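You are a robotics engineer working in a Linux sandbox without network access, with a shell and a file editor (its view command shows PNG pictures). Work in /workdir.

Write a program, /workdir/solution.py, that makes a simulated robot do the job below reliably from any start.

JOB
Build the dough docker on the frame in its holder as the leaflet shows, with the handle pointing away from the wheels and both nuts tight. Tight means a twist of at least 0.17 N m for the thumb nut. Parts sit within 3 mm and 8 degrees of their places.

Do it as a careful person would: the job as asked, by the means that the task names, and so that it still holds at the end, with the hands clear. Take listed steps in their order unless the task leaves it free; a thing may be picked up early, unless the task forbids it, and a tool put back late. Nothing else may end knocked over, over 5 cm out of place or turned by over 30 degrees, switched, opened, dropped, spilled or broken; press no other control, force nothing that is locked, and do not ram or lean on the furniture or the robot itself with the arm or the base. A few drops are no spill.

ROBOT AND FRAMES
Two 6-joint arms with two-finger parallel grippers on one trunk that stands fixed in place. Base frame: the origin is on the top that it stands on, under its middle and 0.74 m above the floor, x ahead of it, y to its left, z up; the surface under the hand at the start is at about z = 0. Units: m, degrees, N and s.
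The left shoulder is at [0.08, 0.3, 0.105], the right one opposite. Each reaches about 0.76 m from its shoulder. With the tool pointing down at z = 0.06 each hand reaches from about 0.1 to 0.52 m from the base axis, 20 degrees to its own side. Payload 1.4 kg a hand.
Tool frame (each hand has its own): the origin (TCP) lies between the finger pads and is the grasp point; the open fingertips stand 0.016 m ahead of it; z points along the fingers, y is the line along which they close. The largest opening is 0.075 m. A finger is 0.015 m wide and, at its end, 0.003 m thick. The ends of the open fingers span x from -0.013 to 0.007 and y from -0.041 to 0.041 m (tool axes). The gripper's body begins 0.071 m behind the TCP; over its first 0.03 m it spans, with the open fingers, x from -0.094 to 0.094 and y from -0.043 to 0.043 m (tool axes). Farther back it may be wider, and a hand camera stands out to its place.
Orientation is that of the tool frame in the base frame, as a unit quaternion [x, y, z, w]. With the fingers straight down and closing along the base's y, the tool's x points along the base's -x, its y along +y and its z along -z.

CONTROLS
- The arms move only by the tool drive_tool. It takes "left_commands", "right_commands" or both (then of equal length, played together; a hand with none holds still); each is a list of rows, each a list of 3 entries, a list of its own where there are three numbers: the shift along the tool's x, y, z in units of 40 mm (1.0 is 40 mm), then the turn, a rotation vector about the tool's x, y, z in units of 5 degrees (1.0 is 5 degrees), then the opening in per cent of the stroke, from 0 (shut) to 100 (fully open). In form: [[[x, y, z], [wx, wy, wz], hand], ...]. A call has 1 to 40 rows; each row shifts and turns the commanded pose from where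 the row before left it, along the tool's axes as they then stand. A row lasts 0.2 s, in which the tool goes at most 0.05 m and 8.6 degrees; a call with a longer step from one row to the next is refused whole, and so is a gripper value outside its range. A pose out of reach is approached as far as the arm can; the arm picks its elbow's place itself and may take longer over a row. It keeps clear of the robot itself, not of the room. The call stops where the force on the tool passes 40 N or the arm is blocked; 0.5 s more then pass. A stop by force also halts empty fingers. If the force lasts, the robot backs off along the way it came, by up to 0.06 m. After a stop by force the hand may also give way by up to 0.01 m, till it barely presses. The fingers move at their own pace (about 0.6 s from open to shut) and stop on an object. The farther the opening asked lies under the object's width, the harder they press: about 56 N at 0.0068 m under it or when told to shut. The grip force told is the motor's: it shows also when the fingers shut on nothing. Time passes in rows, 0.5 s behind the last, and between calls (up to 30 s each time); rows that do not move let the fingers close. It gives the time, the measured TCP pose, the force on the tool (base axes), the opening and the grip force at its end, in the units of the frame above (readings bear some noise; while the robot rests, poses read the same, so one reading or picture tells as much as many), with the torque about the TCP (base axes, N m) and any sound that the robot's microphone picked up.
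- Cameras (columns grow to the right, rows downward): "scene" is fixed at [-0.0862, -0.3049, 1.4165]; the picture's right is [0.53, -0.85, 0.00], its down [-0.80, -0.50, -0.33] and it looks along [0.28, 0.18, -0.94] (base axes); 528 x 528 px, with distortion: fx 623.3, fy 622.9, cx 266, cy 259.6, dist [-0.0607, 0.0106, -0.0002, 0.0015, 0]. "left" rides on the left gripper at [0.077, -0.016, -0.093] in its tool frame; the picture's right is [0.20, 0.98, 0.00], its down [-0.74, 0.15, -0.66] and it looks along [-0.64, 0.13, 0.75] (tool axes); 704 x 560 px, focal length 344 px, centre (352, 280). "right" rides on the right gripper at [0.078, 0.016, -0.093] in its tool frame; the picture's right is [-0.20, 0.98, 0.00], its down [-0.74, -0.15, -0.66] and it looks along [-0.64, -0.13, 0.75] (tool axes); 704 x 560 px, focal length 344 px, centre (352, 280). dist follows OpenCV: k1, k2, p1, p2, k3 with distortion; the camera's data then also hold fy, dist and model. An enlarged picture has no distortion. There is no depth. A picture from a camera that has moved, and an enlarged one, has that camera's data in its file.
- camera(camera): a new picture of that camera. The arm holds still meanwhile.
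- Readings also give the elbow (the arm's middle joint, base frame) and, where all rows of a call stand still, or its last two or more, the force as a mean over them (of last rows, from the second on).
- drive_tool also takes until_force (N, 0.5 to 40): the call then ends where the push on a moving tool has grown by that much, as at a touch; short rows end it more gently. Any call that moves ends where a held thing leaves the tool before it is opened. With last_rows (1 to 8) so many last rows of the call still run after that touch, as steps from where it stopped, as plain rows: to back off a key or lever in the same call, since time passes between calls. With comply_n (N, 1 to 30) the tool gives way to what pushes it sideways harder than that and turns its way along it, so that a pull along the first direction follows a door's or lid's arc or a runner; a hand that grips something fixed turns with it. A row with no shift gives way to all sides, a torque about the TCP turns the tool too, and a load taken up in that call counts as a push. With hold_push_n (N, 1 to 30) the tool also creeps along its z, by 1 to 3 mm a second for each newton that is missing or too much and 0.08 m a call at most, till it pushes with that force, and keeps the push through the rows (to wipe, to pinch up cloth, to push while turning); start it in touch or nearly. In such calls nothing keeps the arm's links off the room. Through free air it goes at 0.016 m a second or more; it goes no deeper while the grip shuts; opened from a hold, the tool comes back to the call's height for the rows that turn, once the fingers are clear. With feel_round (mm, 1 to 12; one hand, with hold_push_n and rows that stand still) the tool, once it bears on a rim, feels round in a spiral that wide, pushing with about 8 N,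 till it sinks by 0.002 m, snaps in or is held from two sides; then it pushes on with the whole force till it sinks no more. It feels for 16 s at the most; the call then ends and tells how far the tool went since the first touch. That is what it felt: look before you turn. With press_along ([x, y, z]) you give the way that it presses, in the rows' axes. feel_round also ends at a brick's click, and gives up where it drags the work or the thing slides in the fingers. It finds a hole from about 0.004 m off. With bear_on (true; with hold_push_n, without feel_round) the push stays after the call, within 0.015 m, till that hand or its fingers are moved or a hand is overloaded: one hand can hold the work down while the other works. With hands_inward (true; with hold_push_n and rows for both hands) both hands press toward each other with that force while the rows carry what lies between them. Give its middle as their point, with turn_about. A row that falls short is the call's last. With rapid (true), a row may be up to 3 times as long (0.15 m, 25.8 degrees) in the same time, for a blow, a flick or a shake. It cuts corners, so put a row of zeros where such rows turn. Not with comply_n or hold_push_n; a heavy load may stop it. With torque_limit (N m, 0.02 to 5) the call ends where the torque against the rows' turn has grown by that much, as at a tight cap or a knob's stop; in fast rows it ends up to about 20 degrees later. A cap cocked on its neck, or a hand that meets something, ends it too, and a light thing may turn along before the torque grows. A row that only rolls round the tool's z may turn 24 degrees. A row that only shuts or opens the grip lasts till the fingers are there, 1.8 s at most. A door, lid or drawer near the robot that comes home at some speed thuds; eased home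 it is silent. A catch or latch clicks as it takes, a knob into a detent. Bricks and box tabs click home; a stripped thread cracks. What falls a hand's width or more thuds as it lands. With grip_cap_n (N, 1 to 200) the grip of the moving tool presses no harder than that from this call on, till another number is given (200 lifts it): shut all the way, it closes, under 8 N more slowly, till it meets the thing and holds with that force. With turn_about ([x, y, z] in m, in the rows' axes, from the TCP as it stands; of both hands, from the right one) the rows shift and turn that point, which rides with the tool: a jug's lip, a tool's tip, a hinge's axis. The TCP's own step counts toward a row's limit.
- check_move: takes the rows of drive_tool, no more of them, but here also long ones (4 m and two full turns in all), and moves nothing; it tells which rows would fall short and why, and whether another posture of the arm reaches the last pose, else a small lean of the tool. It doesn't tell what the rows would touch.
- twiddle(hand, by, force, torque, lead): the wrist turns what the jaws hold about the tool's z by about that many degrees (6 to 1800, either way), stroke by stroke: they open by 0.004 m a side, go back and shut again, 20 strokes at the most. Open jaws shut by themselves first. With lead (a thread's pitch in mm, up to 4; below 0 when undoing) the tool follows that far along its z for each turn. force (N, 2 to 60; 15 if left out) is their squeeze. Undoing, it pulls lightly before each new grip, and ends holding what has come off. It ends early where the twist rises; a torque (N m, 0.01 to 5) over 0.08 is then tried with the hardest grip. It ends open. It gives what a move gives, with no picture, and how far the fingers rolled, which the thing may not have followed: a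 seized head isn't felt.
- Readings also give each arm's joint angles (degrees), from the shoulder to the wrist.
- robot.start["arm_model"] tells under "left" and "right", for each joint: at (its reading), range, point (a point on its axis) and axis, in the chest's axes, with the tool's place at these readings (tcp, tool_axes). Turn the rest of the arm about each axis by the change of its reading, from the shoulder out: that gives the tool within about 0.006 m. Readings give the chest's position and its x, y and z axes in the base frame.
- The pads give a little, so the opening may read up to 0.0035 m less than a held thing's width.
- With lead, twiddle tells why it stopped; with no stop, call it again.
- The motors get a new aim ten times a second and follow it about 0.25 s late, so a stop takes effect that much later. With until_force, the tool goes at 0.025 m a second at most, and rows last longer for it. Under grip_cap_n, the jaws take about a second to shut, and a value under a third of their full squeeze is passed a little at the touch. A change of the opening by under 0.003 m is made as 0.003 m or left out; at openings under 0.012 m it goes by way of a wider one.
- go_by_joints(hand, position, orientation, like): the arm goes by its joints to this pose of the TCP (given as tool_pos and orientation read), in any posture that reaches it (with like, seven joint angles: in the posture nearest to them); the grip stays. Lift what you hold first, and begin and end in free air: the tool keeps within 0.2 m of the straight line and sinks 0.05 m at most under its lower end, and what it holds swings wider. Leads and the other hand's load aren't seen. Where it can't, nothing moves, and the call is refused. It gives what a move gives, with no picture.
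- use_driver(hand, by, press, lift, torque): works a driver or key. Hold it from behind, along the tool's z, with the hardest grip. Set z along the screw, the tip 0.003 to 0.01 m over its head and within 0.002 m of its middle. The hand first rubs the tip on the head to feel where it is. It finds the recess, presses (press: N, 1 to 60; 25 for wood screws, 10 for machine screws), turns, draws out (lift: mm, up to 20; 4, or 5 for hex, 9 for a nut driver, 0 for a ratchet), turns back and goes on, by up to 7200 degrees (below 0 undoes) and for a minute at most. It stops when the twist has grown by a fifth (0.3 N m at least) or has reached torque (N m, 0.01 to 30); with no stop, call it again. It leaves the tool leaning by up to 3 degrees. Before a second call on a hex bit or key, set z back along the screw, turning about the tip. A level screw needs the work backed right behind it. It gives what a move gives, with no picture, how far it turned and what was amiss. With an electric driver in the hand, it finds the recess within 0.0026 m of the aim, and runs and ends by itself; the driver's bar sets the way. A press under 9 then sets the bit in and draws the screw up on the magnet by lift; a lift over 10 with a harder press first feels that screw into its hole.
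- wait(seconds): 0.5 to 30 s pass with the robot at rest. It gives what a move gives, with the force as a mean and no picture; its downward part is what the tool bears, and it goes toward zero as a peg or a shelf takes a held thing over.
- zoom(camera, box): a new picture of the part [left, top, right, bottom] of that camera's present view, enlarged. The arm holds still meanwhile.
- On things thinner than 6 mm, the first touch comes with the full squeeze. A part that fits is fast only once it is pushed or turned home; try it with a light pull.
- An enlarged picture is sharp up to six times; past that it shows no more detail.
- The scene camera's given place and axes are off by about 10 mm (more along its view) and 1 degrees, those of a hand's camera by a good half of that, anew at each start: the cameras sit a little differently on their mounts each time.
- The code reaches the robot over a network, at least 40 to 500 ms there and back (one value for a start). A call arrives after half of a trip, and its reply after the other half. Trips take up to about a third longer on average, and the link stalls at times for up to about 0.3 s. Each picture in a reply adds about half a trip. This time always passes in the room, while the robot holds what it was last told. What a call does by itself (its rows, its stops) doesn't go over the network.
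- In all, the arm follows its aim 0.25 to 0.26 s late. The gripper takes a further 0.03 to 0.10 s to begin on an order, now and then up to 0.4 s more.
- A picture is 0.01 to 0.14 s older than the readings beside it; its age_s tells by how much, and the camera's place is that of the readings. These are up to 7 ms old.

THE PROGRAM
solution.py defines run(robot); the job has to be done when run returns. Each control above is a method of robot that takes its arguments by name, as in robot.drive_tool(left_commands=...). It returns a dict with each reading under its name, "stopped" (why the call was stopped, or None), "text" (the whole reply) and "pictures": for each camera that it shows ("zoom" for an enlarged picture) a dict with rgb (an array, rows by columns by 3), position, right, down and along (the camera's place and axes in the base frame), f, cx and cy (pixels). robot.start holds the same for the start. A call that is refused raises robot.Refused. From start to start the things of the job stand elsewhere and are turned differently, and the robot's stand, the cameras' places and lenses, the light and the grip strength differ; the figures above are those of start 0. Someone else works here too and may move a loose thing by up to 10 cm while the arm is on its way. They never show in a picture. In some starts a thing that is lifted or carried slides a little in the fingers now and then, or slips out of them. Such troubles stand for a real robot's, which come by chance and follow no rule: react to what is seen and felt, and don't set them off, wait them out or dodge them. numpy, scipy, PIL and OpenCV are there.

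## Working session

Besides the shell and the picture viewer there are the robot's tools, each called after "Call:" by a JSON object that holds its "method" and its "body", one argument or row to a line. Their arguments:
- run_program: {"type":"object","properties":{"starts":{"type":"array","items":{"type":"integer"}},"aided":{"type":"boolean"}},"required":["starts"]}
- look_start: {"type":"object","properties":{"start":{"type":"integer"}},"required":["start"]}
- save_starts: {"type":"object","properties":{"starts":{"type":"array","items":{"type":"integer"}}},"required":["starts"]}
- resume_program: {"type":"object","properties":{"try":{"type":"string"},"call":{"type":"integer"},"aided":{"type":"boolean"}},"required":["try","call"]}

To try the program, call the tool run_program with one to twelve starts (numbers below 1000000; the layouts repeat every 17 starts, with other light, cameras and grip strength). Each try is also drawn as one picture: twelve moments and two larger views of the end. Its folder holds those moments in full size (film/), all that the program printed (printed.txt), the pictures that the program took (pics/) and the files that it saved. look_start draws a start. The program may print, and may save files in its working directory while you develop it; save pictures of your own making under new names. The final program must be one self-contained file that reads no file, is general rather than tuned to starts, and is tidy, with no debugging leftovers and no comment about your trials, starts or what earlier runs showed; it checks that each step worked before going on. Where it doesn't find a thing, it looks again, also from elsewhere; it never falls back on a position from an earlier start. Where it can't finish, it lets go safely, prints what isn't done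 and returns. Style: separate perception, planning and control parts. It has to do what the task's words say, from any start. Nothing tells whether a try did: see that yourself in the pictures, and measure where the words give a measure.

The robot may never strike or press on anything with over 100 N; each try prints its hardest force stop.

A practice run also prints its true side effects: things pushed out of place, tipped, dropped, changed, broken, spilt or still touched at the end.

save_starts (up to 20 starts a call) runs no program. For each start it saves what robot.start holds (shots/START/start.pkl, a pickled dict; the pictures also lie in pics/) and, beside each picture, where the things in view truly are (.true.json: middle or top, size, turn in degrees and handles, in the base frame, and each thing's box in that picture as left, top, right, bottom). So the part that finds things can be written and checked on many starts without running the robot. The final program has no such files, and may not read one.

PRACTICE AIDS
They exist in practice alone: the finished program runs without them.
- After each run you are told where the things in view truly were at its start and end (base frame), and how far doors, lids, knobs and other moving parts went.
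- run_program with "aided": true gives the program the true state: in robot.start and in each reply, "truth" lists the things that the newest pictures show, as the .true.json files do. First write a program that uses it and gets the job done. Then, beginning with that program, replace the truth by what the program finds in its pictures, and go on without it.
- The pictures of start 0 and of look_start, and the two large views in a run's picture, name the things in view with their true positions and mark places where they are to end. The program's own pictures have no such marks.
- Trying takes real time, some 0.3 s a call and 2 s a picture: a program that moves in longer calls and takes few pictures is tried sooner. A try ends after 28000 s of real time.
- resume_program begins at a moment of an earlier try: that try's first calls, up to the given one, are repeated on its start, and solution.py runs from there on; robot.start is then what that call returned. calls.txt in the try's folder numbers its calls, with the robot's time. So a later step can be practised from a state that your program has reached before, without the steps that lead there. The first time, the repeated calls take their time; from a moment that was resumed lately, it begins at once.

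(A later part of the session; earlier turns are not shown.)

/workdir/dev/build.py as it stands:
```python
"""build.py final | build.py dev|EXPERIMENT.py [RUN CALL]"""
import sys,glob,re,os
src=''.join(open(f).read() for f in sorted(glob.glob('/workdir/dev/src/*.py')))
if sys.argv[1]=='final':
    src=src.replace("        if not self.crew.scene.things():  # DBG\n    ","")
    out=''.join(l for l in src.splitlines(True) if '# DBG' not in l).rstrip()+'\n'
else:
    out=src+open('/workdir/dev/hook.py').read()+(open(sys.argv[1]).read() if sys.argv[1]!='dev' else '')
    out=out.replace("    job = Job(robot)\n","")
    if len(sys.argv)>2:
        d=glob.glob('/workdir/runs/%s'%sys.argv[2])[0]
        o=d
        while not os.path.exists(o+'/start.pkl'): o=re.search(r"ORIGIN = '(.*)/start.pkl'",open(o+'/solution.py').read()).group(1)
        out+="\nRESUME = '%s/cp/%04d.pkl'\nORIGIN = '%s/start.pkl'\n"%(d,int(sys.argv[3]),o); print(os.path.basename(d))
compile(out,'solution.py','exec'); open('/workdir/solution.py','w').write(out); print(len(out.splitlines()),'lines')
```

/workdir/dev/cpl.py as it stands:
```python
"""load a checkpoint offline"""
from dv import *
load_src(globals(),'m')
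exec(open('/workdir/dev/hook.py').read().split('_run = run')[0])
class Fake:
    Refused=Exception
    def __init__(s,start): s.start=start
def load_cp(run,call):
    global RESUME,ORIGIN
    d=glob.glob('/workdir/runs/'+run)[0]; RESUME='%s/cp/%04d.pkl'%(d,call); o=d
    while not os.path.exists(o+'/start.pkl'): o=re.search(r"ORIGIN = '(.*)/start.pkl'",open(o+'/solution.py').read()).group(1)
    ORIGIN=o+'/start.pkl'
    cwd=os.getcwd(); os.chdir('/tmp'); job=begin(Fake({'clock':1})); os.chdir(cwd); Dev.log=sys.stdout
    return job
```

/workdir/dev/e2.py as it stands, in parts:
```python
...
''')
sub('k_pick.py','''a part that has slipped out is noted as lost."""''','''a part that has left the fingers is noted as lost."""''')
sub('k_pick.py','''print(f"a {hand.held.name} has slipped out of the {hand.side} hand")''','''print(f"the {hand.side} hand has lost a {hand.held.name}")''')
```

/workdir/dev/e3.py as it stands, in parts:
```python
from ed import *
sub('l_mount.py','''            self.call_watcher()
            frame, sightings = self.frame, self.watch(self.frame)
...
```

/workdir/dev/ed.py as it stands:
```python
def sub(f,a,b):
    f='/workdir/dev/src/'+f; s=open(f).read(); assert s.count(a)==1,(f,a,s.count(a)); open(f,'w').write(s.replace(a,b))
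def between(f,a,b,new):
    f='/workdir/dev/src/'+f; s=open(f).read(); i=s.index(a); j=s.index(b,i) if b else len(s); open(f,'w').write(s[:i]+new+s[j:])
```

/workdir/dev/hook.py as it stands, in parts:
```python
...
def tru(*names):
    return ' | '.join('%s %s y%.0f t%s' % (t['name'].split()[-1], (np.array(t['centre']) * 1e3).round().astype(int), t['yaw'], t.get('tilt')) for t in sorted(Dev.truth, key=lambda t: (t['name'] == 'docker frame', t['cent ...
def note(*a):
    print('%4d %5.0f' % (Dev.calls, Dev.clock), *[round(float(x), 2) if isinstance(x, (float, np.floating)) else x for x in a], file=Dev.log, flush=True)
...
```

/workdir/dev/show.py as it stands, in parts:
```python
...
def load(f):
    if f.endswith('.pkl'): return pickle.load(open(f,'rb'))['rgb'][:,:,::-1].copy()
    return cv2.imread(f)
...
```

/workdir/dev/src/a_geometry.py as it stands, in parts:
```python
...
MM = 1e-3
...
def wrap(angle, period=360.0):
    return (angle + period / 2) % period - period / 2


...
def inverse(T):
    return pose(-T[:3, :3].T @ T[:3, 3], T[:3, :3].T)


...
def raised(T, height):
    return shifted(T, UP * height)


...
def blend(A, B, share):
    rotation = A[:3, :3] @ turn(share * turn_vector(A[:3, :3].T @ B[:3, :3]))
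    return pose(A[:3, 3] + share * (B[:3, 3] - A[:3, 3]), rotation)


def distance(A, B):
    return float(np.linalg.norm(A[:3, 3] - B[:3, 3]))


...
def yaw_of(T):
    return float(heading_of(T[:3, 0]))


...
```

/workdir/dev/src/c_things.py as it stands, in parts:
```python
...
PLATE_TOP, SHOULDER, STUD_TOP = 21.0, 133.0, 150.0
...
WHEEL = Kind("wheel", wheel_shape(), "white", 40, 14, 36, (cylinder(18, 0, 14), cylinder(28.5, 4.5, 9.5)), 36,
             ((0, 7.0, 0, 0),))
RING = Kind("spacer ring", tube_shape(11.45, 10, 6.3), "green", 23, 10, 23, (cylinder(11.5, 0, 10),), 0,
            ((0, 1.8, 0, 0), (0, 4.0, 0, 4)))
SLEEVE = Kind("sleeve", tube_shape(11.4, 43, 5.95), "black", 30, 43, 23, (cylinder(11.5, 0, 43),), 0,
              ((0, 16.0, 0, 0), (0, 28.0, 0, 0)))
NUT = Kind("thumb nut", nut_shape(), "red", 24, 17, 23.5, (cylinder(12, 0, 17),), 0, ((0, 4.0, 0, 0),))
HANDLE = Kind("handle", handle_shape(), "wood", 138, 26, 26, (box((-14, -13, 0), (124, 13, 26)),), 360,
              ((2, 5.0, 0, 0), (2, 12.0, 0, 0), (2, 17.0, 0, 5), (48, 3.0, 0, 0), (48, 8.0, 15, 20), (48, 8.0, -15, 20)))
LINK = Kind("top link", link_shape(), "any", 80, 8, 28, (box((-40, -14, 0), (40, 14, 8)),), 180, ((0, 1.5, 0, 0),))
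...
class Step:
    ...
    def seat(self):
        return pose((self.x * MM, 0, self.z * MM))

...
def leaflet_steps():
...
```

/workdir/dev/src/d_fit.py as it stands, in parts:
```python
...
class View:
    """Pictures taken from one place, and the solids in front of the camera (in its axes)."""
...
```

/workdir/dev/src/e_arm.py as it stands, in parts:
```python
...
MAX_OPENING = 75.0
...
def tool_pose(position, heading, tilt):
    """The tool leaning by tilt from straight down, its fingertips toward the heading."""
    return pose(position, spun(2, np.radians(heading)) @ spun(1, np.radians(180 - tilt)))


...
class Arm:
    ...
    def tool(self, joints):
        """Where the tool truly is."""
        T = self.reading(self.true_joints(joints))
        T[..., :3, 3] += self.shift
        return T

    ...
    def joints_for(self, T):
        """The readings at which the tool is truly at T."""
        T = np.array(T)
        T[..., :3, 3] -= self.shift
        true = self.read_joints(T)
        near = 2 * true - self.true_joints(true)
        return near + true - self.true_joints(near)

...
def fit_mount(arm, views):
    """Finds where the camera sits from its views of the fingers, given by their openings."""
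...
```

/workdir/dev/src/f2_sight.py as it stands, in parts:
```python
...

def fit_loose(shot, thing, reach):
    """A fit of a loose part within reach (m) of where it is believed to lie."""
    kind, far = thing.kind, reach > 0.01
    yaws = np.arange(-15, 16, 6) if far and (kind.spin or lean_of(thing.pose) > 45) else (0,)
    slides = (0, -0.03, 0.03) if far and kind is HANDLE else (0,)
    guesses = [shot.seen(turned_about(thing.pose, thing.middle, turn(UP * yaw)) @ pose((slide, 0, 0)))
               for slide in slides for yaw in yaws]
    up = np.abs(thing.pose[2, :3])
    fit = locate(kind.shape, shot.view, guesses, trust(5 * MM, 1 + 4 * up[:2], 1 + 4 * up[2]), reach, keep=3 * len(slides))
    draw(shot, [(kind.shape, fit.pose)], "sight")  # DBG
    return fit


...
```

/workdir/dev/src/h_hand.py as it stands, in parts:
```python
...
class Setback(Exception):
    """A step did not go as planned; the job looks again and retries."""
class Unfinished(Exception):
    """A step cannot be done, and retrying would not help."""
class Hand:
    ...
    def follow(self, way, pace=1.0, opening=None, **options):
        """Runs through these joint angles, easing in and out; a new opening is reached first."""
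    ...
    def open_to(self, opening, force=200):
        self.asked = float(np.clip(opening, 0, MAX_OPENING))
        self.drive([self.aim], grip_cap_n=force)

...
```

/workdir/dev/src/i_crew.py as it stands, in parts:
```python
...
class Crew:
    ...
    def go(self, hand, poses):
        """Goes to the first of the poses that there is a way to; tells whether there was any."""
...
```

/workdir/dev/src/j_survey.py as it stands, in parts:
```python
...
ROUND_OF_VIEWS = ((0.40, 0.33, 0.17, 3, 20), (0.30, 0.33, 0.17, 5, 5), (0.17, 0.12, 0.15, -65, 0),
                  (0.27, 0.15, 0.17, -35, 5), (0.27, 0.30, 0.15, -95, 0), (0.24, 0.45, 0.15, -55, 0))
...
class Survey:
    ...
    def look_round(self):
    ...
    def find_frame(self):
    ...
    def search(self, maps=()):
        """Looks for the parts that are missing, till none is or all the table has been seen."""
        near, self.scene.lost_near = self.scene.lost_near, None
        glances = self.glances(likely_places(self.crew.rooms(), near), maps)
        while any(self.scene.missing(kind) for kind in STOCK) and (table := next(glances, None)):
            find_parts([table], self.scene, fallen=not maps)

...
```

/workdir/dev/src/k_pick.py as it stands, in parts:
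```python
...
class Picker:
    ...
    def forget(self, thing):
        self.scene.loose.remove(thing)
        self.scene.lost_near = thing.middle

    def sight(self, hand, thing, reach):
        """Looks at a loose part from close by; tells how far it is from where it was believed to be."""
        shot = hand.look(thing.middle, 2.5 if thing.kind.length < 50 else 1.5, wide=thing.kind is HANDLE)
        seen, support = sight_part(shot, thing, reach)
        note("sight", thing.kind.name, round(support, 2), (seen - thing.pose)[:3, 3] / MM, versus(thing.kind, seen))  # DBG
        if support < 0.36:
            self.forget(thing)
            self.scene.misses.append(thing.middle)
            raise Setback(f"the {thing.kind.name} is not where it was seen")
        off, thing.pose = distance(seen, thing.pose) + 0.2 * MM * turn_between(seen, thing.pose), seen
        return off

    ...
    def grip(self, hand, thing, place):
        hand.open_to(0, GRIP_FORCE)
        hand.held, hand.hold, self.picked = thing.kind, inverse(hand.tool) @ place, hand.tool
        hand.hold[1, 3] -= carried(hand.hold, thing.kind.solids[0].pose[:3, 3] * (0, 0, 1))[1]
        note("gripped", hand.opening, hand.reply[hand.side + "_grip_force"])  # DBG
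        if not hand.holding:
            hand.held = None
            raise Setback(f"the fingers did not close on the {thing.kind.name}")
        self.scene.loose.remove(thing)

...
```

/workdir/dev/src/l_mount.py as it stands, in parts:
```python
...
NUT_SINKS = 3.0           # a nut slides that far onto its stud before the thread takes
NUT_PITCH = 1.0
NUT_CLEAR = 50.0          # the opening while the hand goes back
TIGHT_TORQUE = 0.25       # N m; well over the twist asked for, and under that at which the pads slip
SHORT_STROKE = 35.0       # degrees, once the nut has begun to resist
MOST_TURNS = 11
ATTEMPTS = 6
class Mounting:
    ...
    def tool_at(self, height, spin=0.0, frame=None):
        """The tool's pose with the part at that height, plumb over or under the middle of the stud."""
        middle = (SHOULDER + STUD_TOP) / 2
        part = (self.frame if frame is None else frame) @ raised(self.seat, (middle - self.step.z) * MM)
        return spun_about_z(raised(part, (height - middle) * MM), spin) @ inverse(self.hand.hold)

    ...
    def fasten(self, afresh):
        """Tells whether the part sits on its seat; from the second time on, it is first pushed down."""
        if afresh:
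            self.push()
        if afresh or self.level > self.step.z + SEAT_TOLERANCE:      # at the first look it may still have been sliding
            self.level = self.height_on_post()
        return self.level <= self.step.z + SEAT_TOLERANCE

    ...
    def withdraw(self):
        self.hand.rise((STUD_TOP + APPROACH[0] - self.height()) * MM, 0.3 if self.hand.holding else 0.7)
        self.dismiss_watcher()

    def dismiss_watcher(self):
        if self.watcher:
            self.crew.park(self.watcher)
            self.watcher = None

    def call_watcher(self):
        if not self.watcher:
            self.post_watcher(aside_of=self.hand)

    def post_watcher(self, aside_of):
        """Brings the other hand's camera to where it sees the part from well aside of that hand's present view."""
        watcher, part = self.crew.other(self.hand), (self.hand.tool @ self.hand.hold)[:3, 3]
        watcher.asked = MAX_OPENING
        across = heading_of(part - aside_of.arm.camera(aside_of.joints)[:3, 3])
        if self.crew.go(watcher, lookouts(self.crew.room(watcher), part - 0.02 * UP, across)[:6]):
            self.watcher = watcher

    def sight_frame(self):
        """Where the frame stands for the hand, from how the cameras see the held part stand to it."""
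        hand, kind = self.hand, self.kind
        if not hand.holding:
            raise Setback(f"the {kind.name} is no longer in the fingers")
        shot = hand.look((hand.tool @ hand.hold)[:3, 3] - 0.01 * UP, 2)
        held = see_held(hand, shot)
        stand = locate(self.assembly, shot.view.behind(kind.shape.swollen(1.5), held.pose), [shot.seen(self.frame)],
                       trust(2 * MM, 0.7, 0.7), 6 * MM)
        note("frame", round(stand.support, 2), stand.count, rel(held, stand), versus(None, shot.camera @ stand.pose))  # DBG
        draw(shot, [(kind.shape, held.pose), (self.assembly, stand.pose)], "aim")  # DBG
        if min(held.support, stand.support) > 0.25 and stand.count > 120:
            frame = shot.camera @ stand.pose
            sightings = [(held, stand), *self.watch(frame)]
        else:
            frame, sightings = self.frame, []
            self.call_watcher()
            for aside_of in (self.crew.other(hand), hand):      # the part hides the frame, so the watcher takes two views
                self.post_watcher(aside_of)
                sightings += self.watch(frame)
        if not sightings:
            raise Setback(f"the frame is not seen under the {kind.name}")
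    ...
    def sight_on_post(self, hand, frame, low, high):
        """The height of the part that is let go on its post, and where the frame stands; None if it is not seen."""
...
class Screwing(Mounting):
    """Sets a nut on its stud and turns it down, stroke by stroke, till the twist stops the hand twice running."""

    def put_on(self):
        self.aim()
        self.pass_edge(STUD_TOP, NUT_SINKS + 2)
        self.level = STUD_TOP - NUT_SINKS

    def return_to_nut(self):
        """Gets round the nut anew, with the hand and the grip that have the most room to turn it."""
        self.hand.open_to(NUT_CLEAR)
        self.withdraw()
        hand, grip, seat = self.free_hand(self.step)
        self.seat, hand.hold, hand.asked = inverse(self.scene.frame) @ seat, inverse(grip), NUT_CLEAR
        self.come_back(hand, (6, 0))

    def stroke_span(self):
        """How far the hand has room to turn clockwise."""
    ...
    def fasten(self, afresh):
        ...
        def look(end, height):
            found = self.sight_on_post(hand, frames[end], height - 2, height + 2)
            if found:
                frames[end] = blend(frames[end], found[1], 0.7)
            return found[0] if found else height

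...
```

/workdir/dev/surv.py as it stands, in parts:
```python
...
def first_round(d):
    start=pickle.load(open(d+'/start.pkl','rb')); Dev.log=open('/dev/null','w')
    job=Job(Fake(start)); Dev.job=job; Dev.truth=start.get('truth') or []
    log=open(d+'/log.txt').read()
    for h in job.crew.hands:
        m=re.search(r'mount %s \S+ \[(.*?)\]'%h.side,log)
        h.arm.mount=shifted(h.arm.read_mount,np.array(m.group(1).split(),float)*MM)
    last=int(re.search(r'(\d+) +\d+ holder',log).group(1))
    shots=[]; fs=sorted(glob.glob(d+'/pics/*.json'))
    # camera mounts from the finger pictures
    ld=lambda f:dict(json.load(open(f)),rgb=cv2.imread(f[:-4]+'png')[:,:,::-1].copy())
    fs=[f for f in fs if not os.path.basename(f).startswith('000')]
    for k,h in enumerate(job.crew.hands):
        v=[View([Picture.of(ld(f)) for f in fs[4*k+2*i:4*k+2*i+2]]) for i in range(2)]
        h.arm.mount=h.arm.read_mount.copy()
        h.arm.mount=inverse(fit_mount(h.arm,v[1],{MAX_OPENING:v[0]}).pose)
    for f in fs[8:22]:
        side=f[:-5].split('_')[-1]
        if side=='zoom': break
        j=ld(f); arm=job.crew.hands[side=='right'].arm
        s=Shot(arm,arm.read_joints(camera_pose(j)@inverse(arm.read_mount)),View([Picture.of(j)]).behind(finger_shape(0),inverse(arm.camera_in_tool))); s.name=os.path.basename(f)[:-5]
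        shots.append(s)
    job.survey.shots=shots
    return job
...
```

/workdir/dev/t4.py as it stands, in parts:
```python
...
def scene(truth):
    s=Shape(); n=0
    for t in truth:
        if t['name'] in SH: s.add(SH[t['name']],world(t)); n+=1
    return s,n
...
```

```bash
cd /workdir/dev; export OMP_NUM_THREADS=1; cat > e5.py <<'EOF'
from ed import *
between('j_survey.py','''    def look_round(self):''','''        self.find_frame()''','''    def look_round(self):
        for hand in self.crew.hands:
            self.find_camera(hand)
        for hand in self.crew.hands:
            self.shots += [hand.look() for _ in self.tour(hand)]
''')
between('j_survey.py','''    @staticmethod
    def find_camera''','''    def find_frame''','''    def tour(self, hand):
        """Pauses where the hand is, and then at each pose of its round that it can get to."""
        yield
        side = hand.arm.outward
        for x, y, z, heading, tilt in ROUND_OF_VIEWS:
            if self.crew.go(hand, [tool_pose((x, y * side, z), heading * side, tilt)]):
                yield

    def find_camera(self, hand):
        """Finds where the camera sits on the hand, from how it sees the fingers; if need be, over other ground."""
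        fits = []
        for _ in self.tour(hand):
            views = {}
            for opening in (MAX_OPENING, 0):
                hand.open_to(opening)
                views[opening] = View(hand.look(hand.tool[:3, 3], 2.4, wide=True).view.pictures)
            fits.append(fit_mount(hand.arm, views))
            note("mount", hand.side, fits[-1].support, (inverse(fits[-1].pose) - hand.arm.read_mount)[:3, 3] / MM)  # DBG
            if fits[-1].support > 0.52:
                break
        best = max(fits, key=lambda fit: fit.support)
        if best.support < 0.3:
            raise Unfinished(f"the {hand.side} camera does not make out its fingers")
        hand.arm.mount = inverse(best.pose)

''')
EOF
python3 e5.py; sed -i 's/fit_mount(h.arm,v\[1\],{MAX_OPENING:v\[0\]})/fit_mount(h.arm,{0:v[1],MAX_OPENING:v[0]})/' surv.py
cat > t57.py <<'EOF'
from cpl import *
rows={}
for d in sorted(glob.glob('/workdir/runs/0[23][168]_*')):
    cps=sorted(glob.glob(d+'/cp/*.pkl'))
    if not cps: continue
    s=pickle.load(open(cps[0],'rb'))['scene']; k=int(d.split('start')[-1]); L=s['leaflet']
    rows.setdefault(k%17,[]).append('%d:%s'%(k,'None' if L is None else '%.0f,%.0f,%.0f'%(L[0,3]/MM,L[1,3]/MM,yaw_of(L))))
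for k in sorted(rows): print(k,' '.join(rows[k]))
EOF
python3 t57.py; for r in ../runs/031*; do echo -n "${r: -3} "; grep -cE "SETBACK" $r/log.txt | tr '\n' ' '; for t in EDGE STIR TOUCH glance STROKE; do echo -n "$t $(grep -c " $t" $r/log.txt) "; done; grep " inspect" $r/log.txt | cut -c12-50 | tr '\n' ' '; grep astray $r/log.txt | sed 's/.*\[//;s/\]//' | awk '{d=sqrt($1*$1+$2*$2+$3*$3); if(d>m)m=d} END{print "astray",m}'; done
```

```text
0 136:594,-41,-1 153:594,-41,-1
1 120:591,-19,-1 154:591,-19,-2
2 138:544,-64,1 155:544,-60,1
3 122:509,-8,6 156:509,-8,5
4 140:569,-131,-6
5 124:572,-64,-3 141:572,-56,-1 158:575,-60,0
6 125:597,-23,-2 159:600,-30,-3
7 160:584,-98,1
8 161:566,-45,-3
9 128:556,-113,3 162:559,-113,4
10 129:594,-8,-2
11 147:613,7,46
12 131:588,-4,-3 165:588,-0,-3
13 132:575,45,46 149:578,45,47
14 150:547,-26,-2
15 151:581,120,-1
16 152:588,-45,1
153 0 EDGE 27 STIR 1 TOUCH 1 glance 0 STROKE 41 inspect 0.54 2579 0.79 astray 7.43169
154 1 EDGE 27 STIR 5 TOUCH 0 glance 1 STROKE 40 inspect 0.54 2573 0.68 astray 2.78029
155 1 EDGE 27 STIR 1 TOUCH 0 glance 1 STROKE 35 inspect 0.56 2589 1.02 astray 3.14643
156 1 EDGE 28 STIR 5 TOUCH 0 glance 1 STROKE 37 inspect 0.61 2601 1.05 astray 2.94958
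158 1 EDGE 28 STIR 7 TOUCH 1 glance 0 STROKE 40 inspect 0.59 2539 0.69 astray 6.90941
159 8 EDGE 18 STIR 1 TOUCH 0 glance 0 STROKE 0 astray 3.76563
160 0 EDGE 27 STIR 4 TOUCH 1 glance 0 STROKE 43 inspect 0.58 2602 0.82 astray 3.59583
161 0 EDGE 27 STIR 0 TOUCH 0 glance 0 STROKE 39 inspect 0.61 2533 0.78 astray 3.78153
162 0 EDGE 27 STIR 1 TOUCH 0 glance 0 STROKE 39 inspect 0.58 2545 1.11 astray 4.16773
165 1 EDGE 27 STIR 1 TOUCH 0 glance 1 STROKE 43 inspect 0.59 2530 0.78 astray 3.25269
```

```bash
cd /workdir/dev; cat > t58.py <<'EOF'
import re,glob,sys
for f in sorted(glob.glob('/workdir/runs/%s*/log.txt'%sys.argv[1])):
    L=[l for l in open(f) if ' STROKE ' in l]; seqs=[]
    for l in L:
        m=re.search(r'STROKE (\d+) (\d+) of (\d+) (\S+) (\S+) \[.*?\] \[(.*?)\] (.*)',l)
        if m.group(1)=='0': seqs.append([])
        y=re.findall(r'nut \[ *(-?\d+) +(-?\d+) +(\d+)\] y(-?\d+)',l)
        seqs[-1].append((int(m.group(2)),int(m.group(3)),float(m.group(6).split(',')[2]),'torque' in m.group(7),m.group(5)))
    for s in seqs: print(f[-11:-8],len(s),'sum',sum(x[0] for x in s),' '.join('%d/%d:%.2f%s'%(a,b,c,'*' if d else '') for a,b,c,d,g in s[-4:]),'grip',s[-1][4],'early stops',sum(x[3] for x in s[:-4]))
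EOF
python3 t58.py 031; grep -h " bore " ../runs/031*/log.txt | awk '{printf "%s ",$4}'; echo; echo POST; grep -h " POST " ../runs/031*/log.txt | awk '$4<0.36||$6<0.33||$5<40{printf "%s/%s/%s@%s ",$4,$5,$6,$NF}'; echo; echo sight; grep -h " sight " ../runs/031*/log.txt | sed 's/spacer //;s/top //;s/thumb //' | awk '$5<0.52{printf "%s:%s ",$4,$5}'
```

```text
0.41 0.4 0.08 0.06 0.45 0.43 0.07 0.09 0.1 0.08 0.05 0.05 0.07 0.1 0.23 0.24 
POST
0.36/24/0.49@64.0 
sight
nut:0.51 ring:0.35 wheel:0.02 ring:0.17 nut:0.47 nut:0.49 nut:0.51 nut:0.13 nut:0.51 nut:0.51 nut:0.49 Traceback (most recent call last):
  File "/workdir/dev/t58.py", line 6, in <module>
    if m.group(1)=='0': seqs.append([])
       ^^^^^^^
AttributeError: 'NoneType' object has no attribute 'group'
```

```bash
cd /workdir/dev; grep -h " STROKE" ../runs/031_start153/log.txt | tail -2 | cut -c1-250; grep -H "sight spacer ring 0.35" ../runs/031*/log.txt | cut -c1-200;  grep -h " sight " ../runs/02[68]*/log.txt | sed 's/spacer //;s/top //;s/thumb //' | awk '$5<0.5{printf "%s:%s ",$4,$5}'; echo;  grep -h " sight " ../runs/0[23][168]*/log.txt | sed 's/spacer //;s/top //;s/thumb //' | awk '$5>0.37{if(!($4 in m)||$5<m[$4])m[$4]=$5} END{for(k in m)print k,m[k]}'
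```

```text
 736  1219 STROKE 17 32 of 35.0 22.1 47.9 [ 1.5 -1.8 -0.5] [0.08, 0.05, 0.56] None nut [449  16 149] y-164 t1 | nut [448 -36 149] y97 t1 | frame [449 -10  82] y-91 t1
 740  1225 STROKE 18 0 of 35.0 23.1 56.3 [0. 0. 0.] [0.18, -0.07, 0.04] stopped in row 4 (right hand): the torque grew by the amount asked; the commanded pose is now the measured one nut [449  16 149] y-163 t1 | nut [449 -36 149] y97 t1 | frame [449 
../runs/031_start154/log.txt: 125   134 sight spacer ring 0.35 [ 14.8 -17.2   9.2] est-true [-29.4  10.7   9.2] yaw 0.0 true tilt 0 est 0.0
handle:0.15 nut:0.47 nut:0.48 nut:0.49 nut:0.48 nut:0.48 nut:0.47 nut:0.48 nut:0.44 nut:0.49 nut:0.47 nut:0.48 ring:0.35 nut:0.49 nut:0.47 nut:0.41 
nut 0.41
wheel 0.5
ring 0.68
link 0.7
handle 0.56
sleeve 0.66
```

```bash
cd /workdir/dev; cat > t58.py <<'EOF'
import re,glob,sys
for f in sorted(glob.glob('/workdir/runs/%s*/log.txt'%sys.argv[1])):
    L=[l for l in open(f) if ' STROKE ' in l]; seqs=[]
    for l in L:
        m=re.search(r'STROKE (\d+) (\d+) of (\S+) (\S+) (\S+) \[.*?\] \[(.*?)\] (.*)',l)
        if m.group(1)=='0': seqs.append([])
        y=re.findall(r'nut \[ *(-?\d+) +(-?\d+) +(\d+)\] y(-?\d+)',l)
        seqs[-1].append((int(m.group(2)),float(m.group(3)),float(m.group(6).split(',')[2]),'torque' in m.group(7),sorted((int(a[1]),int(a[2]),int(a[3])) for a in y if int(a[2])>140)))
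    for k,s in enumerate(seqs): print(f[-11:-8],len(s),sum(x[0] for x in s),' '.join('%d/%d:%.2f%s[%s]'%(a,b,c,'*' if d else '',g[0 if k else -1][2] if g else '') for a,b,c,d,g in s[-4:]),'early',sum(x[3] for x in s[:-4]))
EOF
python3 t58.py 031
```

```text
153 22 2241 115/115:0.17[-114] 31/115:-0.01*[-140] 32/35:0.59[-164] 1/35:-0.08*[-163] early 0
153 19 2232 135/135:0.08[169] 41/135:-0.06*[129] 32/35:0.56[97] 0/35:0.04*[97] early 0
154 21 2210 114/115:0.08[57] 114/115:0.09[-57] 37/115:-0.06*[-93] 2/35:-0.06*[-94] early 0
154 19 2204 125/125:0.12[133] 125/125:0.11[9] 78/125:-0.05*[-68] 2/35:-0.19*[-68] early 0
155 18 2194 135/135:0.07[-82] 134/135:0.11[144] 32/135:0.01*[114] 4/35:-0.08*[113] early 0
155 17 2201 140/140:0.09[76] 140/140:0.09[-63] 99/140:-0.01*[-158] 3/35:-0.05*[-159] early 0
156 19 2207 125/125:0.07[19] 125/125:0.07[-105] 82/125:-0.03*[174] 1/35:-0.01*[174] early 0
156 18 2199 135/135:0.09[94] 135/135:0.11[-40] 37/135:-0.01*[-76] 3/35:-0.02*[-78] early 0
158 21 2205 114/115:0.07[-131] 114/115:0.11[115] 32/115:-0.07*[84] 2/35:-0.18*[83] early 0
158 19 2208 125/125:0.10[-75] 125/125:0.05[161] 89/125:-0.05*[74] 2/35:-0.08*[70] early 0
160 22 2190 110/110:0.14[93] 108/110:0.26[-18] 0/110:-0.03*[-20] 1/35:-0.06*[-21] early 0
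160 21 2195 115/115:0.07[-155] 115/115:0.21[90] 5/115:-0.03*[87] 5/35:-0.15*[83] early 0
161 19 2161 120/120:0.10[175] 120/120:0.01[54] 120/120:0.01*[-67] 1/35:-0.10*[-68] early 0
161 20 2238 125/125:0.05[23] 87/125:-0.05*[-63] 31/35:0.59[-93] 0/35:0.04*[-93] early 0
162 21 2183 110/110:0.07[34] 110/110:0.06[-75] 91/110:-0.02*[-165] 2/35:0.01*[-166] early 0
162 18 2198 130/130:0.09[11] 130/130:0.09[-119] 119/130:-0.01*[123] 2/35:-0.03*[121] early 0
165 19 2167 125/125:0.08[22] 125/125:0.06[-105] 41/125:-0.08*[-147] 1/35:-0.05*[-149] early 0
165 24 2211 99/100:0.04[47] 99/100:0.08[-51] 28/100:0.03*[-78] 3/35:-0.09*[-80] early 0
```

```bash
cd /workdir/dev; export OMP_NUM_THREADS=1; cat > e6.py <<'EOF'
from ed import *
sub('k_pick.py','if support < 0.36:','if support < LEAST_CLOSE_SUPPORT[thing.kind]:')
sub('k_pick.py','''            hand.held = None
            raise Setback(f"the fingers did not close''','''            hand.held = None
            self.forget(thing)
            raise Setback(f"the fingers did not close''')
sub('f2_sight.py','''

def fit_loose(''','''LEAST_CLOSE_SUPPORT = {HANDLE: 0.4, WHEEL: 0.36, NUT: 0.34, RING: 0.46, SLEEVE: 0.46, LINK: 0.46}


def fit_loose(''')
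EOF
python3 e6.py; grep -n "checkpoint" ../runs/031_start161/log.txt | tail -4; cat > x_probe.py <<'EOF'

def experiment(job, state):
    def build():
        crew = job.crew; step = leaflet_steps()[len(crew.scene.mounted) - 1]
        thing = crew.scene.mounted.pop()
        m = Screwing(crew, crew.hands[0], step, thing.pose); m.level = step.z
        hand = min(crew.hands, key=lambda h: distance(h.tool, thing.pose)); m.hand = hand
        hand.hold = inverse(hand.tool) @ raised(thing.pose, 0.03)
        m.return_to_nut(); m.dismiss_watcher(); hand = m.hand
        arc = lambda a, b: hand.arm.joints_for(np.array([m.tool_at(step.z - 0.3, -x) for x in np.linspace(a, b, 4)]))
        def tell(tag):
            r = hand.robot.wait(seconds=0.5); hand.look(hand.tool[:3, 3], 2)
            note('PROBE', tag, 'hand', round(yaw_of(hand.tool @ hand.hold), 1), 'tq', r[hand.side + '_wrist_torque'], 'F', r[hand.side + '_wrist_force'], tru('nut', 'frame'))
        tell('open')
        for a in (0, 3, 6): hand.follow(arc(a, a + 3), 0.2); tell('free %d' % (a + 3))
        hand.follow(arc(9, 0), 0.3); tell('back')
        hand.open_to(NUT.width - 10); tell('shut')
        for a in range(0, 30, 2): hand.follow(arc(a, a + 2), 0.2); tell(a + 2)
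        hand.open_to(NUT_CLEAR); tell('open'); m.withdraw()
    job.build = build
EOF
```

```text
481: 486   638 checkpoint step 486 real 1251 cpu 88
510: 514   676 checkpoint fasten 514 real 1389 cpu 94
553: 592   922 checkpoint step 592 real 2635 cpu 109
582: 621   965 checkpoint fasten 621 real 2756 cpu 115
```

```bash
cd /workdir/dev; python3 build.py x_probe.py 031_start161 592
```

```text
031_start161
2710 lines
```

Call:
{"method": "resume_program", "body": {
  "try": "031_start161",
  "call": 592,
  "aided": true
}}

```text
start 161: the program ran to its end; ended at 999 s after 75 calls; force stops 0; side effects: none; picture: runs/032_start161/film.png
truly, at the start (base frame, m): docker wheel middle [0.263, 0.271, 0.007], turned 133.0 degrees; spacer ring middle [0.464, -0.12, 0.005], turned -1.0 degrees; docker wheel middle [0.208, 0.078, 0.007], turned -138.0 degrees; spacer ring middle [0.488, 0.136, 0.005], turned 131.0 degrees; docker wheel middle [0.321, 0.464, 0.007], turned -82.0 degrees; spacer ring middle [0.481, 0.272, 0.005], turned 62.0 degrees; docker wheel middle [0.4, 0.117, 0.007], turned -123.0 degrees; spacer ring middle [0.479, 0.194, 0.005], turned -137.0 degrees; docker wheel middle [0.299, 0.069, 0.007], turned -123.0 degrees; long sleeve middle [0.293, -0.124, 0.021], turned 105.0 degrees; long sleeve middle [0.518, -0.33, 0.021], turned 99.0 degrees; docker handle middle [0.425, -0.462, 0.013], turned -98.0 degrees; top link middle [0.348, -0.215, 0.016], turned -83.0 degrees; thumb nut middle [0.326, -0.044, 0.009], turned -114.0 degrees; thumb nut middle [0.36, -0.329, 0.009], turned -121.0 degrees; docker frame middle [0.45, -0.01, 0.081], turned -90.0 degrees
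truly, at the end (base frame, m): docker wheel middle [0.45, 0.016, 0.123], turned 67.0 degrees; spacer ring middle [0.45, 0.016, 0.111], turned -33.0 degrees; docker wheel middle [0.451, 0.016, 0.076], turned -113.0 degrees; spacer ring middle [0.451, 0.016, 0.04], turned 110.0 degrees; docker wheel middle [0.45, 0.016, 0.052], turned -149.0 degrees; spacer ring middle [0.45, 0.016, 0.064], turned 21.0 degrees; docker wheel middle [0.45, 0.016, 0.099], turned -149.0 degrees; spacer ring middle [0.45, 0.016, 0.087], turned -158.0 degrees; docker wheel middle [0.451, 0.016, 0.028], turned -112.0 degrees; long sleeve middle [0.45, -0.036, 0.042], turned 114.0 degrees; long sleeve middle [0.45, -0.035, 0.111], turned 142.0 degrees; docker handle middle [0.449, -0.092, 0.077], turned -91.0 degrees; top link middle [0.45, -0.009, 0.137], turned -91.0 degrees; thumb nut middle [0.45, 0.016, 0.149], turned -95.0 degrees; thumb nut middle [0.36, -0.329, 0.009], turned -121.0 degrees
The dough docker is built, and both nuts are tight.
```

```bash
cd /workdir/dev; grep -E "PROBE|SETBACK|Error" ../runs/032_start161/log.txt | cut -c12-170 | sed 's/nut \[ 360 -329.*y-121 t0 | //'
```

```text
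PROBE open hand 18.9 tq [0.04, -0.02, 0.02] F [2.4, -3.3, 1.2] nut [450  16 149] y-68 t0 | frame [450 -10  81] y-90 t0
PROBE free 3 hand 16.1 tq [-0.05, 0.01, 0.05] F [1.2, -3.5, 1.5] nut [450  16 149] y-68 t0 | frame [450 -10  81] y-90 t0
PROBE free 6 hand 13.3 tq [0.01, 0.0, 0.05] F [0.6, -1.9, 1.0] nut [450  16 149] y-68 t0 | frame [450 -10  81] y-90 t0
PROBE free 9 hand 10.1 tq [0.01, -0.01, 0.03] F [1.5, -3.1, 0.9] nut [450  16 149] y-68 t0 | frame [450 -10  81] y-90 t0
PROBE back hand 19.0 tq [-0.01, 0.0, -0.03] F [-2.6, 3.6, -1.1] nut [450  16 149] y-68 t0 | frame [450 -10  81] y-90 t0
PROBE shut hand 18.9 tq [-0.02, 0.02, 0.03] F [-2.9, 3.2, -0.3] nut [450  17 149] y-68 t0 | frame [450  -9  82] y-90 t0
PROBE 2 hand 17.7 tq [0.19, 0.0, 0.19] F [1.0, -3.1, 2.2] nut [450  17 149] y-69 t0 | frame [450  -9  82] y-91 t0
PROBE 4 hand 16.0 tq [0.13, 0.01, 0.19] F [2.8, -2.8, 1.9] nut [449  17 149] y-71 t0 | frame [450  -9  82] y-91 t0
PROBE 6 hand 14.4 tq [0.16, -0.01, 0.22] F [2.1, -3.0, 1.2] nut [449  17 149] y-73 t0 | frame [450  -9  82] y-91 t0
PROBE 8 hand 12.0 tq [0.12, 0.04, 0.21] F [2.3, -3.5, 1.6] nut [449  17 149] y-75 t1 | frame [449  -9  82] y-91 t1
PROBE 10 hand 10.3 tq [0.11, 0.05, 0.25] F [1.4, -3.2, 2.5] nut [449  17 149] y-77 t1 | frame [449  -9  82] y-91 t1
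PROBE 12 hand 8.4 tq [0.08, 0.02, 0.25] F [0.5, -2.7, 1.2] nut [449  17 149] y-78 t1 | frame [450  -9  82] y-91 t1
PROBE 14 hand 6.4 tq [0.09, 0.0, 0.24] F [1.0, -3.8, 1.6] nut [450  17 149] y-80 t0 | frame [450  -9  82] y-91 t0
PROBE 16 hand 4.5 tq [0.08, 0.0, 0.27] F [-0.3, -2.2, 0.0] nut [450  17 149] y-82 t1 | frame [450  -9  82] y-91 t1
PROBE 18 hand 2.9 tq [0.09, 0.01, 0.32] F [2.5, -4.3, 0.5] nut [450  18 149] y-84 t1 | frame [450  -9  82] y-91 t1
PROBE 20 hand 0.8 tq [0.08, 0.03, 0.34] F [0.4, -2.3, 0.3] nut [450  18 149] y-86 t1 | frame [450  -9  82] y-91 t1
PROBE 22 hand -1.0 tq [0.07, 0.05, 0.36] F [-0.6, -2.6, 0.0] nut [449  18 149] y-87 t1 | frame [450  -9  82] y-91 t1
PROBE 24 hand -2.9 tq [0.07, 0.06, 0.36] F [2.1, -3.3, 1.4] nut [449  18 149] y-89 t1 | frame [450  -9  82] y-91 t1
PROBE 26 hand -5.0 tq [0.09, 0.05, 0.33] F [0.7, -4.0, 1.4] nut [450  18 149] y-91 t1 | frame [450  -9  82] y-91 t1
PROBE 28 hand -7.0 tq [0.02, 0.08, 0.35] F [2.3, -3.3, 2.2] nut [450  18 149] y-93 t1 | frame [450  -9  82] y-91 t1
PROBE 30 hand -8.8 tq [0.06, 0.06, 0.43] F [1.0, -1.8, -0.4] nut [450  18 149] y-95 t1 | frame [450  -9  82] y-91 t1
PROBE open hand -10.6 tq [0.0, 0.02, 0.1] F [1.5, -2.3, 1.3] nut [450  16 149] y-95 t0 | frame [450 -10  81] y-91 t0
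```

```bash
cd /workdir/dev; export OMP_NUM_THREADS=1; cat > e7.py <<'EOF'
from ed import *
sub('l_mount.py','''TIGHT_TORQUE = 0.25       # N m; well over the twist asked for, and under that at which the pads slip
SHORT_STROKE = 35.0       # degrees, once the nut has begun to resist
''','''SNUG_TORQUE = 0.25        # N m; it ends the long strokes
TIGHT_TWIST = 0.32        # N m beyond the arm's friction; well over the twist asked for
LEAST_TWIST = 0.22        # that will do where the pads slip under more
SHORT_STROKE = 35.0       # degrees, once the nut is snug
SMALL_STEP = 5.0          # degrees between readings of the twist
''')
sub('l_mount.py','''    """Sets a nut on its stud and turns it down, stroke by stroke, till the twist stops the hand twice running."""

''','''    """Sets a nut on its stud, turns it down stroke by stroke, and tightens it while it measures the twist."""

    span = SHORT_STROKE      # of a long stroke
    frames = ()              # the frame as found from both ends of that stroke

''')
between('l_mount.py','''        self.dismiss_watcher()
        hand, span = self.hand''',None,'''        self.dismiss_watcher()
        self.span, self.frames = self.stroke_span(), [self.frame, self.frame]
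        total, wanted, snug = 0, TIGHT_TWIST, False
        for count in itertools.count():
            if snug:
                twist = self.tighten(wanted)
                if twist >= wanted:
                    return True
                snug = twist > SNUG_TORQUE / 2
                wanted = max(LEAST_TWIST, wanted - 0.04 * snug)
            else:
                snug = self.long_stroke()
            total += max(self.turned(), 30)
            if total > MOST_TURNS * 360:
                raise Unfinished("the thumb nut does not come tight")
            if self.turned() > self.span - 5 and count % 6 == 0:
                self.look_from(1)
            self.swing(self.turned(), 0)
            self.look_from(0)

    def swing(self, start, end, push=0.0, pace=1.0, opening=None, **options):
        """Turns the hand round the stud between those angles of the stroke, bearing down by the push (mm)."""
        poses = [self.tool_at(self.level - push, -angle, blend(*self.frames, angle / self.span))
                 for angle in np.linspace(start, end, 25)]
        return self.hand.follow(self.hand.arm.joints_for(np.array(poses)), pace, opening, **options)

    def turned(self):
        """The hand's angle in the stroke."""
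        angle = yaw_of(self.frame @ self.seat) - yaw_of(self.hand.tool @ self.hand.hold)
        return np.clip(wrap(angle - 90) + 90, 0, self.span)

    def twist(self):
        """The torque about the nut's axis against the hand's turn, with the arm's friction in it."""
        hand = self.hand
        lever = (hand.tool - hand.tool @ hand.hold)[:3, 3]
        return (hand.reply[f"{hand.side}_wrist_torque"] + np.cross(lever, hand.reply[f"{hand.side}_wrist_force"]))[2]

    def look_from(self, end):
        """Finds the nut's height and the frame anew, from the first (0) or the last (1) pose of the stroke."""
        found = self.sight_on_post(self.hand, self.frames[end], self.level - 2, self.level + 2)
        if found:
            self.level, self.frames[end] = found[0], blend(self.frames[end], found[1], 0.7)

    def long_stroke(self):
        """Turns the nut as far as the hand can, and lets go; tells whether it came snug on its seat."""
        push = 2.0 if self.level > STUD_TOP - NUT_SINKS - 0.6 else 0.3
        pace, squeeze = (0.9, 6.5) if self.level > self.step.z + 0.9 else (0.5, 10)
        stopped = self.swing(0, self.span, push, pace, NUT.width - squeeze, grip_cap_n=200, torque_limit=SNUG_TORQUE)
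        resists = "torque" in (stopped or "") or self.twist() > SNUG_TORQUE
        note("STROKE", round(self.turned()), "of", self.span, self.hand.opening, self.twist(), self.level, bool(stopped), tru("nut", "frame"))  # DBG
        self.level = max(self.step.z, self.level - NUT_PITCH * self.turned() / 360)
        self.hand.open_to(NUT_CLEAR)
        return resists and self.level < self.step.z + 1.5

    def twists(self):
        """Makes a short stroke in small steps, and reads the twist after each."""
        for angle in np.arange(0, SHORT_STROKE, SMALL_STEP):
            self.swing(angle, angle + SMALL_STEP, 0.3, 0.2)
            yield self.twist()

    def tighten(self, wanted):
        """Turns the nut on till two readings running show the wanted twist, and lets go; tells the twist reached."""
        friction = np.median(list(self.twists()))
        self.swing(SHORT_STROKE, 0, 0.3)
        self.hand.open_to(NUT.width - 10)
        readings = [0.0]
        for twist in self.twists():
            readings.append(twist - friction)
            if min(readings[-2:]) >= wanted:
                break
        note("TIGHTEN", friction, [round(float(r), 2) for r in readings], self.hand.reply[self.hand.side + "_grip_force"], tru("nut", "frame"))  # DBG
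        self.hand.open_to(NUT_CLEAR)
        return min(readings[-2:])


''')
EOF
python3 e7.py; tail -c 300 src/l_mount.py | cat -A | tail -4 | cut -c1-80; head -3 src/m_job.py; python3 - <<'EOF'
s=open('/workdir/dev/x_probe.py').read()
s=s.replace("        m.return_to_nut(); m.dismiss_watcher(); hand = m.hand\n","        note('FASTEN', m.fasten(True)); hand = m.hand; m.swing(m.turned(), 0); m.look_from(0)\n")
s=s.replace("range(0, 30, 2)","range(0, 14, 2)")
open('/workdir/dev/x_probe2.py','w').write(s)
EOF
python3 build.py x_probe2.py 031_start161 592
```

```text
        self.hand.open_to(NUT_CLEAR)$
        return min(readings[-2:])$
$
$
# =============================================================================
# Control: the job
# =============================================================================
031_start161
2756 lines
```

Call:
{"method": "resume_program", "body": {
  "try": "031_start161",
  "call": 592,
  "aided": true
}}

```text
start 161: the program ran to its end; ended at 1009 s after 72 calls; force stops 0; side effects: none; picture: runs/033_start161/film.png
truly, at the start (base frame, m): docker wheel middle [0.263, 0.271, 0.007], turned 133.0 degrees; spacer ring middle [0.464, -0.12, 0.005], turned -1.0 degrees; docker wheel middle [0.208, 0.078, 0.007], turned -138.0 degrees; spacer ring middle [0.488, 0.136, 0.005], turned 131.0 degrees; docker wheel middle [0.321, 0.464, 0.007], turned -82.0 degrees; spacer ring middle [0.481, 0.272, 0.005], turned 62.0 degrees; docker wheel middle [0.4, 0.117, 0.007], turned -123.0 degrees; spacer ring middle [0.479, 0.194, 0.005], turned -137.0 degrees; docker wheel middle [0.299, 0.069, 0.007], turned -123.0 degrees; long sleeve middle [0.293, -0.124, 0.021], turned 105.0 degrees; long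 sleeve middle [0.518, -0.33, 0.021], turned 99.0 degrees; docker handle middle [0.425, -0.462, 0.013], turned -98.0 degrees; top link middle [0.348, -0.215, 0.016], turned -83.0 degrees; thumb nut middle [0.326, -0.044, 0.009], turned -114.0 degrees; thumb nut middle [0.36, -0.329, 0.009], turned -121.0 degrees; docker frame middle [0.45, -0.01, 0.081], turned -90.0 degrees
truly, at the end (base frame, m): docker wheel middle [0.45, 0.016, 0.123], turned 67.0 degrees; spacer ring middle [0.45, 0.016, 0.111], turned -33.0 degrees; docker wheel middle [0.451, 0.016, 0.076], turned -113.0 degrees; docker wheel middle [0.45, 0.016, 0.052], turned -149.0 degrees; spacer ring middle [0.451, 0.016, 0.064], turned 21.0 degrees; docker wheel middle [0.45, 0.016, 0.099], turned -149.0 degrees; spacer ring middle [0.451, 0.016, 0.087], turned -158.0 degrees; docker wheel middle [0.451, 0.016, 0.028], turned -112.0 degrees; long sleeve middle [0.45, -0.036, 0.042], turned 114.0 degrees; long sleeve middle [0.45, -0.035, 0.111], turned 142.0 degrees; docker handle middle [0.449, -0.092, 0.077], turned -91.0 degrees; top link middle [0.45, -0.009, 0.137], turned -91.0 degrees; thumb nut middle [0.45, 0.016, 0.149], turned -104.0 degrees; thumb nut middle [0.36, -0.329, 0.009], turned -121.0 degrees
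The dough docker is built, and both nuts are tight.
```

```bash
cd /workdir/dev; grep -E "PROBE|SETBACK|Error|STROKE|TIGHTEN|FASTEN" ../runs/033_start161/log.txt | cut -c12-200 | sed 's/nut \[ 360 -329.*y-121 t0 | //'
```

```text
STROKE 3 of 120 23.1 -0.11 141.6 True nut [450  17 149] y-70 t0 | frame [450  -9  81] y-89 t0
TIGHTEN 0.07 [0.0, 0.29, 0.17, 0.31, 0.41, 0.42] 59.8 nut [450  18 149] y-93 t1 | frame [450  -9  82] y-91 t1
FASTEN True
PROBE open hand 19.6 tq [-0.02, 0.0, -0.04] F [-2.7, 4.1, -1.8] nut [450  16 149] y-93 t0 | frame [450 -10  81] y-91 t0
PROBE free 3 hand 16.6 tq [0.06, 0.0, 0.01] F [1.1, -2.3, 0.9] nut [450  16 149] y-93 t0 | frame [450 -10  81] y-91 t0
PROBE free 6 hand 13.6 tq [0.03, -0.02, 0.03] F [0.3, -2.7, 0.9] nut [450  16 149] y-93 t0 | frame [450 -10  81] y-91 t0
PROBE free 9 hand 10.6 tq [0.01, -0.01, 0.01] F [1.7, -3.6, 1.0] nut [450  16 149] y-93 t0 | frame [450 -10  81] y-91 t0
PROBE back hand 19.5 tq [-0.06, 0.02, -0.04] F [-1.8, 3.3, -2.3] nut [450  16 149] y-93 t0 | frame [450 -10  81] y-91 t0
PROBE shut hand 19.5 tq [-0.02, -0.02, 0.02] F [-1.1, 2.3, -0.6] nut [450  17 149] y-93 t1 | frame [450  -9  82] y-91 t1
PROBE 2 hand 18.8 tq [0.12, 0.04, 0.34] F [2.2, -4.6, 2.2] nut [449  17 149] y-94 t1 | frame [449  -9  82] y-91 t1
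PROBE 4 hand 17.0 tq [0.12, 0.0, 0.33] F [1.4, -3.4, 1.3] nut [449  18 149] y-95 t1 | frame [449  -9  82] y-91 t1
PROBE 6 hand 15.5 tq [0.1, 0.05, 0.41] F [1.7, -4.1, 2.5] nut [449  18 149] y-97 t1 | frame [449  -9  82] y-91 t1
PROBE 8 hand 13.5 tq [0.1, 0.07, 0.41] F [1.9, -4.8, 0.9] nut [449  18 149] y-99 t1 | frame [449  -9  82] y-91 t1
PROBE 10 hand 11.7 tq [0.1, 0.08, 0.45] F [0.8, -4.9, 1.3] nut [449  18 149] y-101 t1 | frame [449  -9  82] y-91 t1
PROBE 12 hand 9.6 tq [0.09, 0.08, 0.46] F [1.3, -3.1, 1.7] nut [449  18 149] y-102 t1 | frame [449  -9  82] y-91 t1
PROBE 14 hand 7.7 tq [0.08, 0.07, 0.47] F [2.5, -4.0, 1.5] nut [449  18 149] y-104 t1 | frame [449  -9  82] y-91 t1
PROBE open hand 5.8 tq [0.04, -0.02, 0.08] F [1.5, -2.2, 0.6] nut [450  16 149] y-104 t0 | frame [450 -10  81] y-91 t0
```

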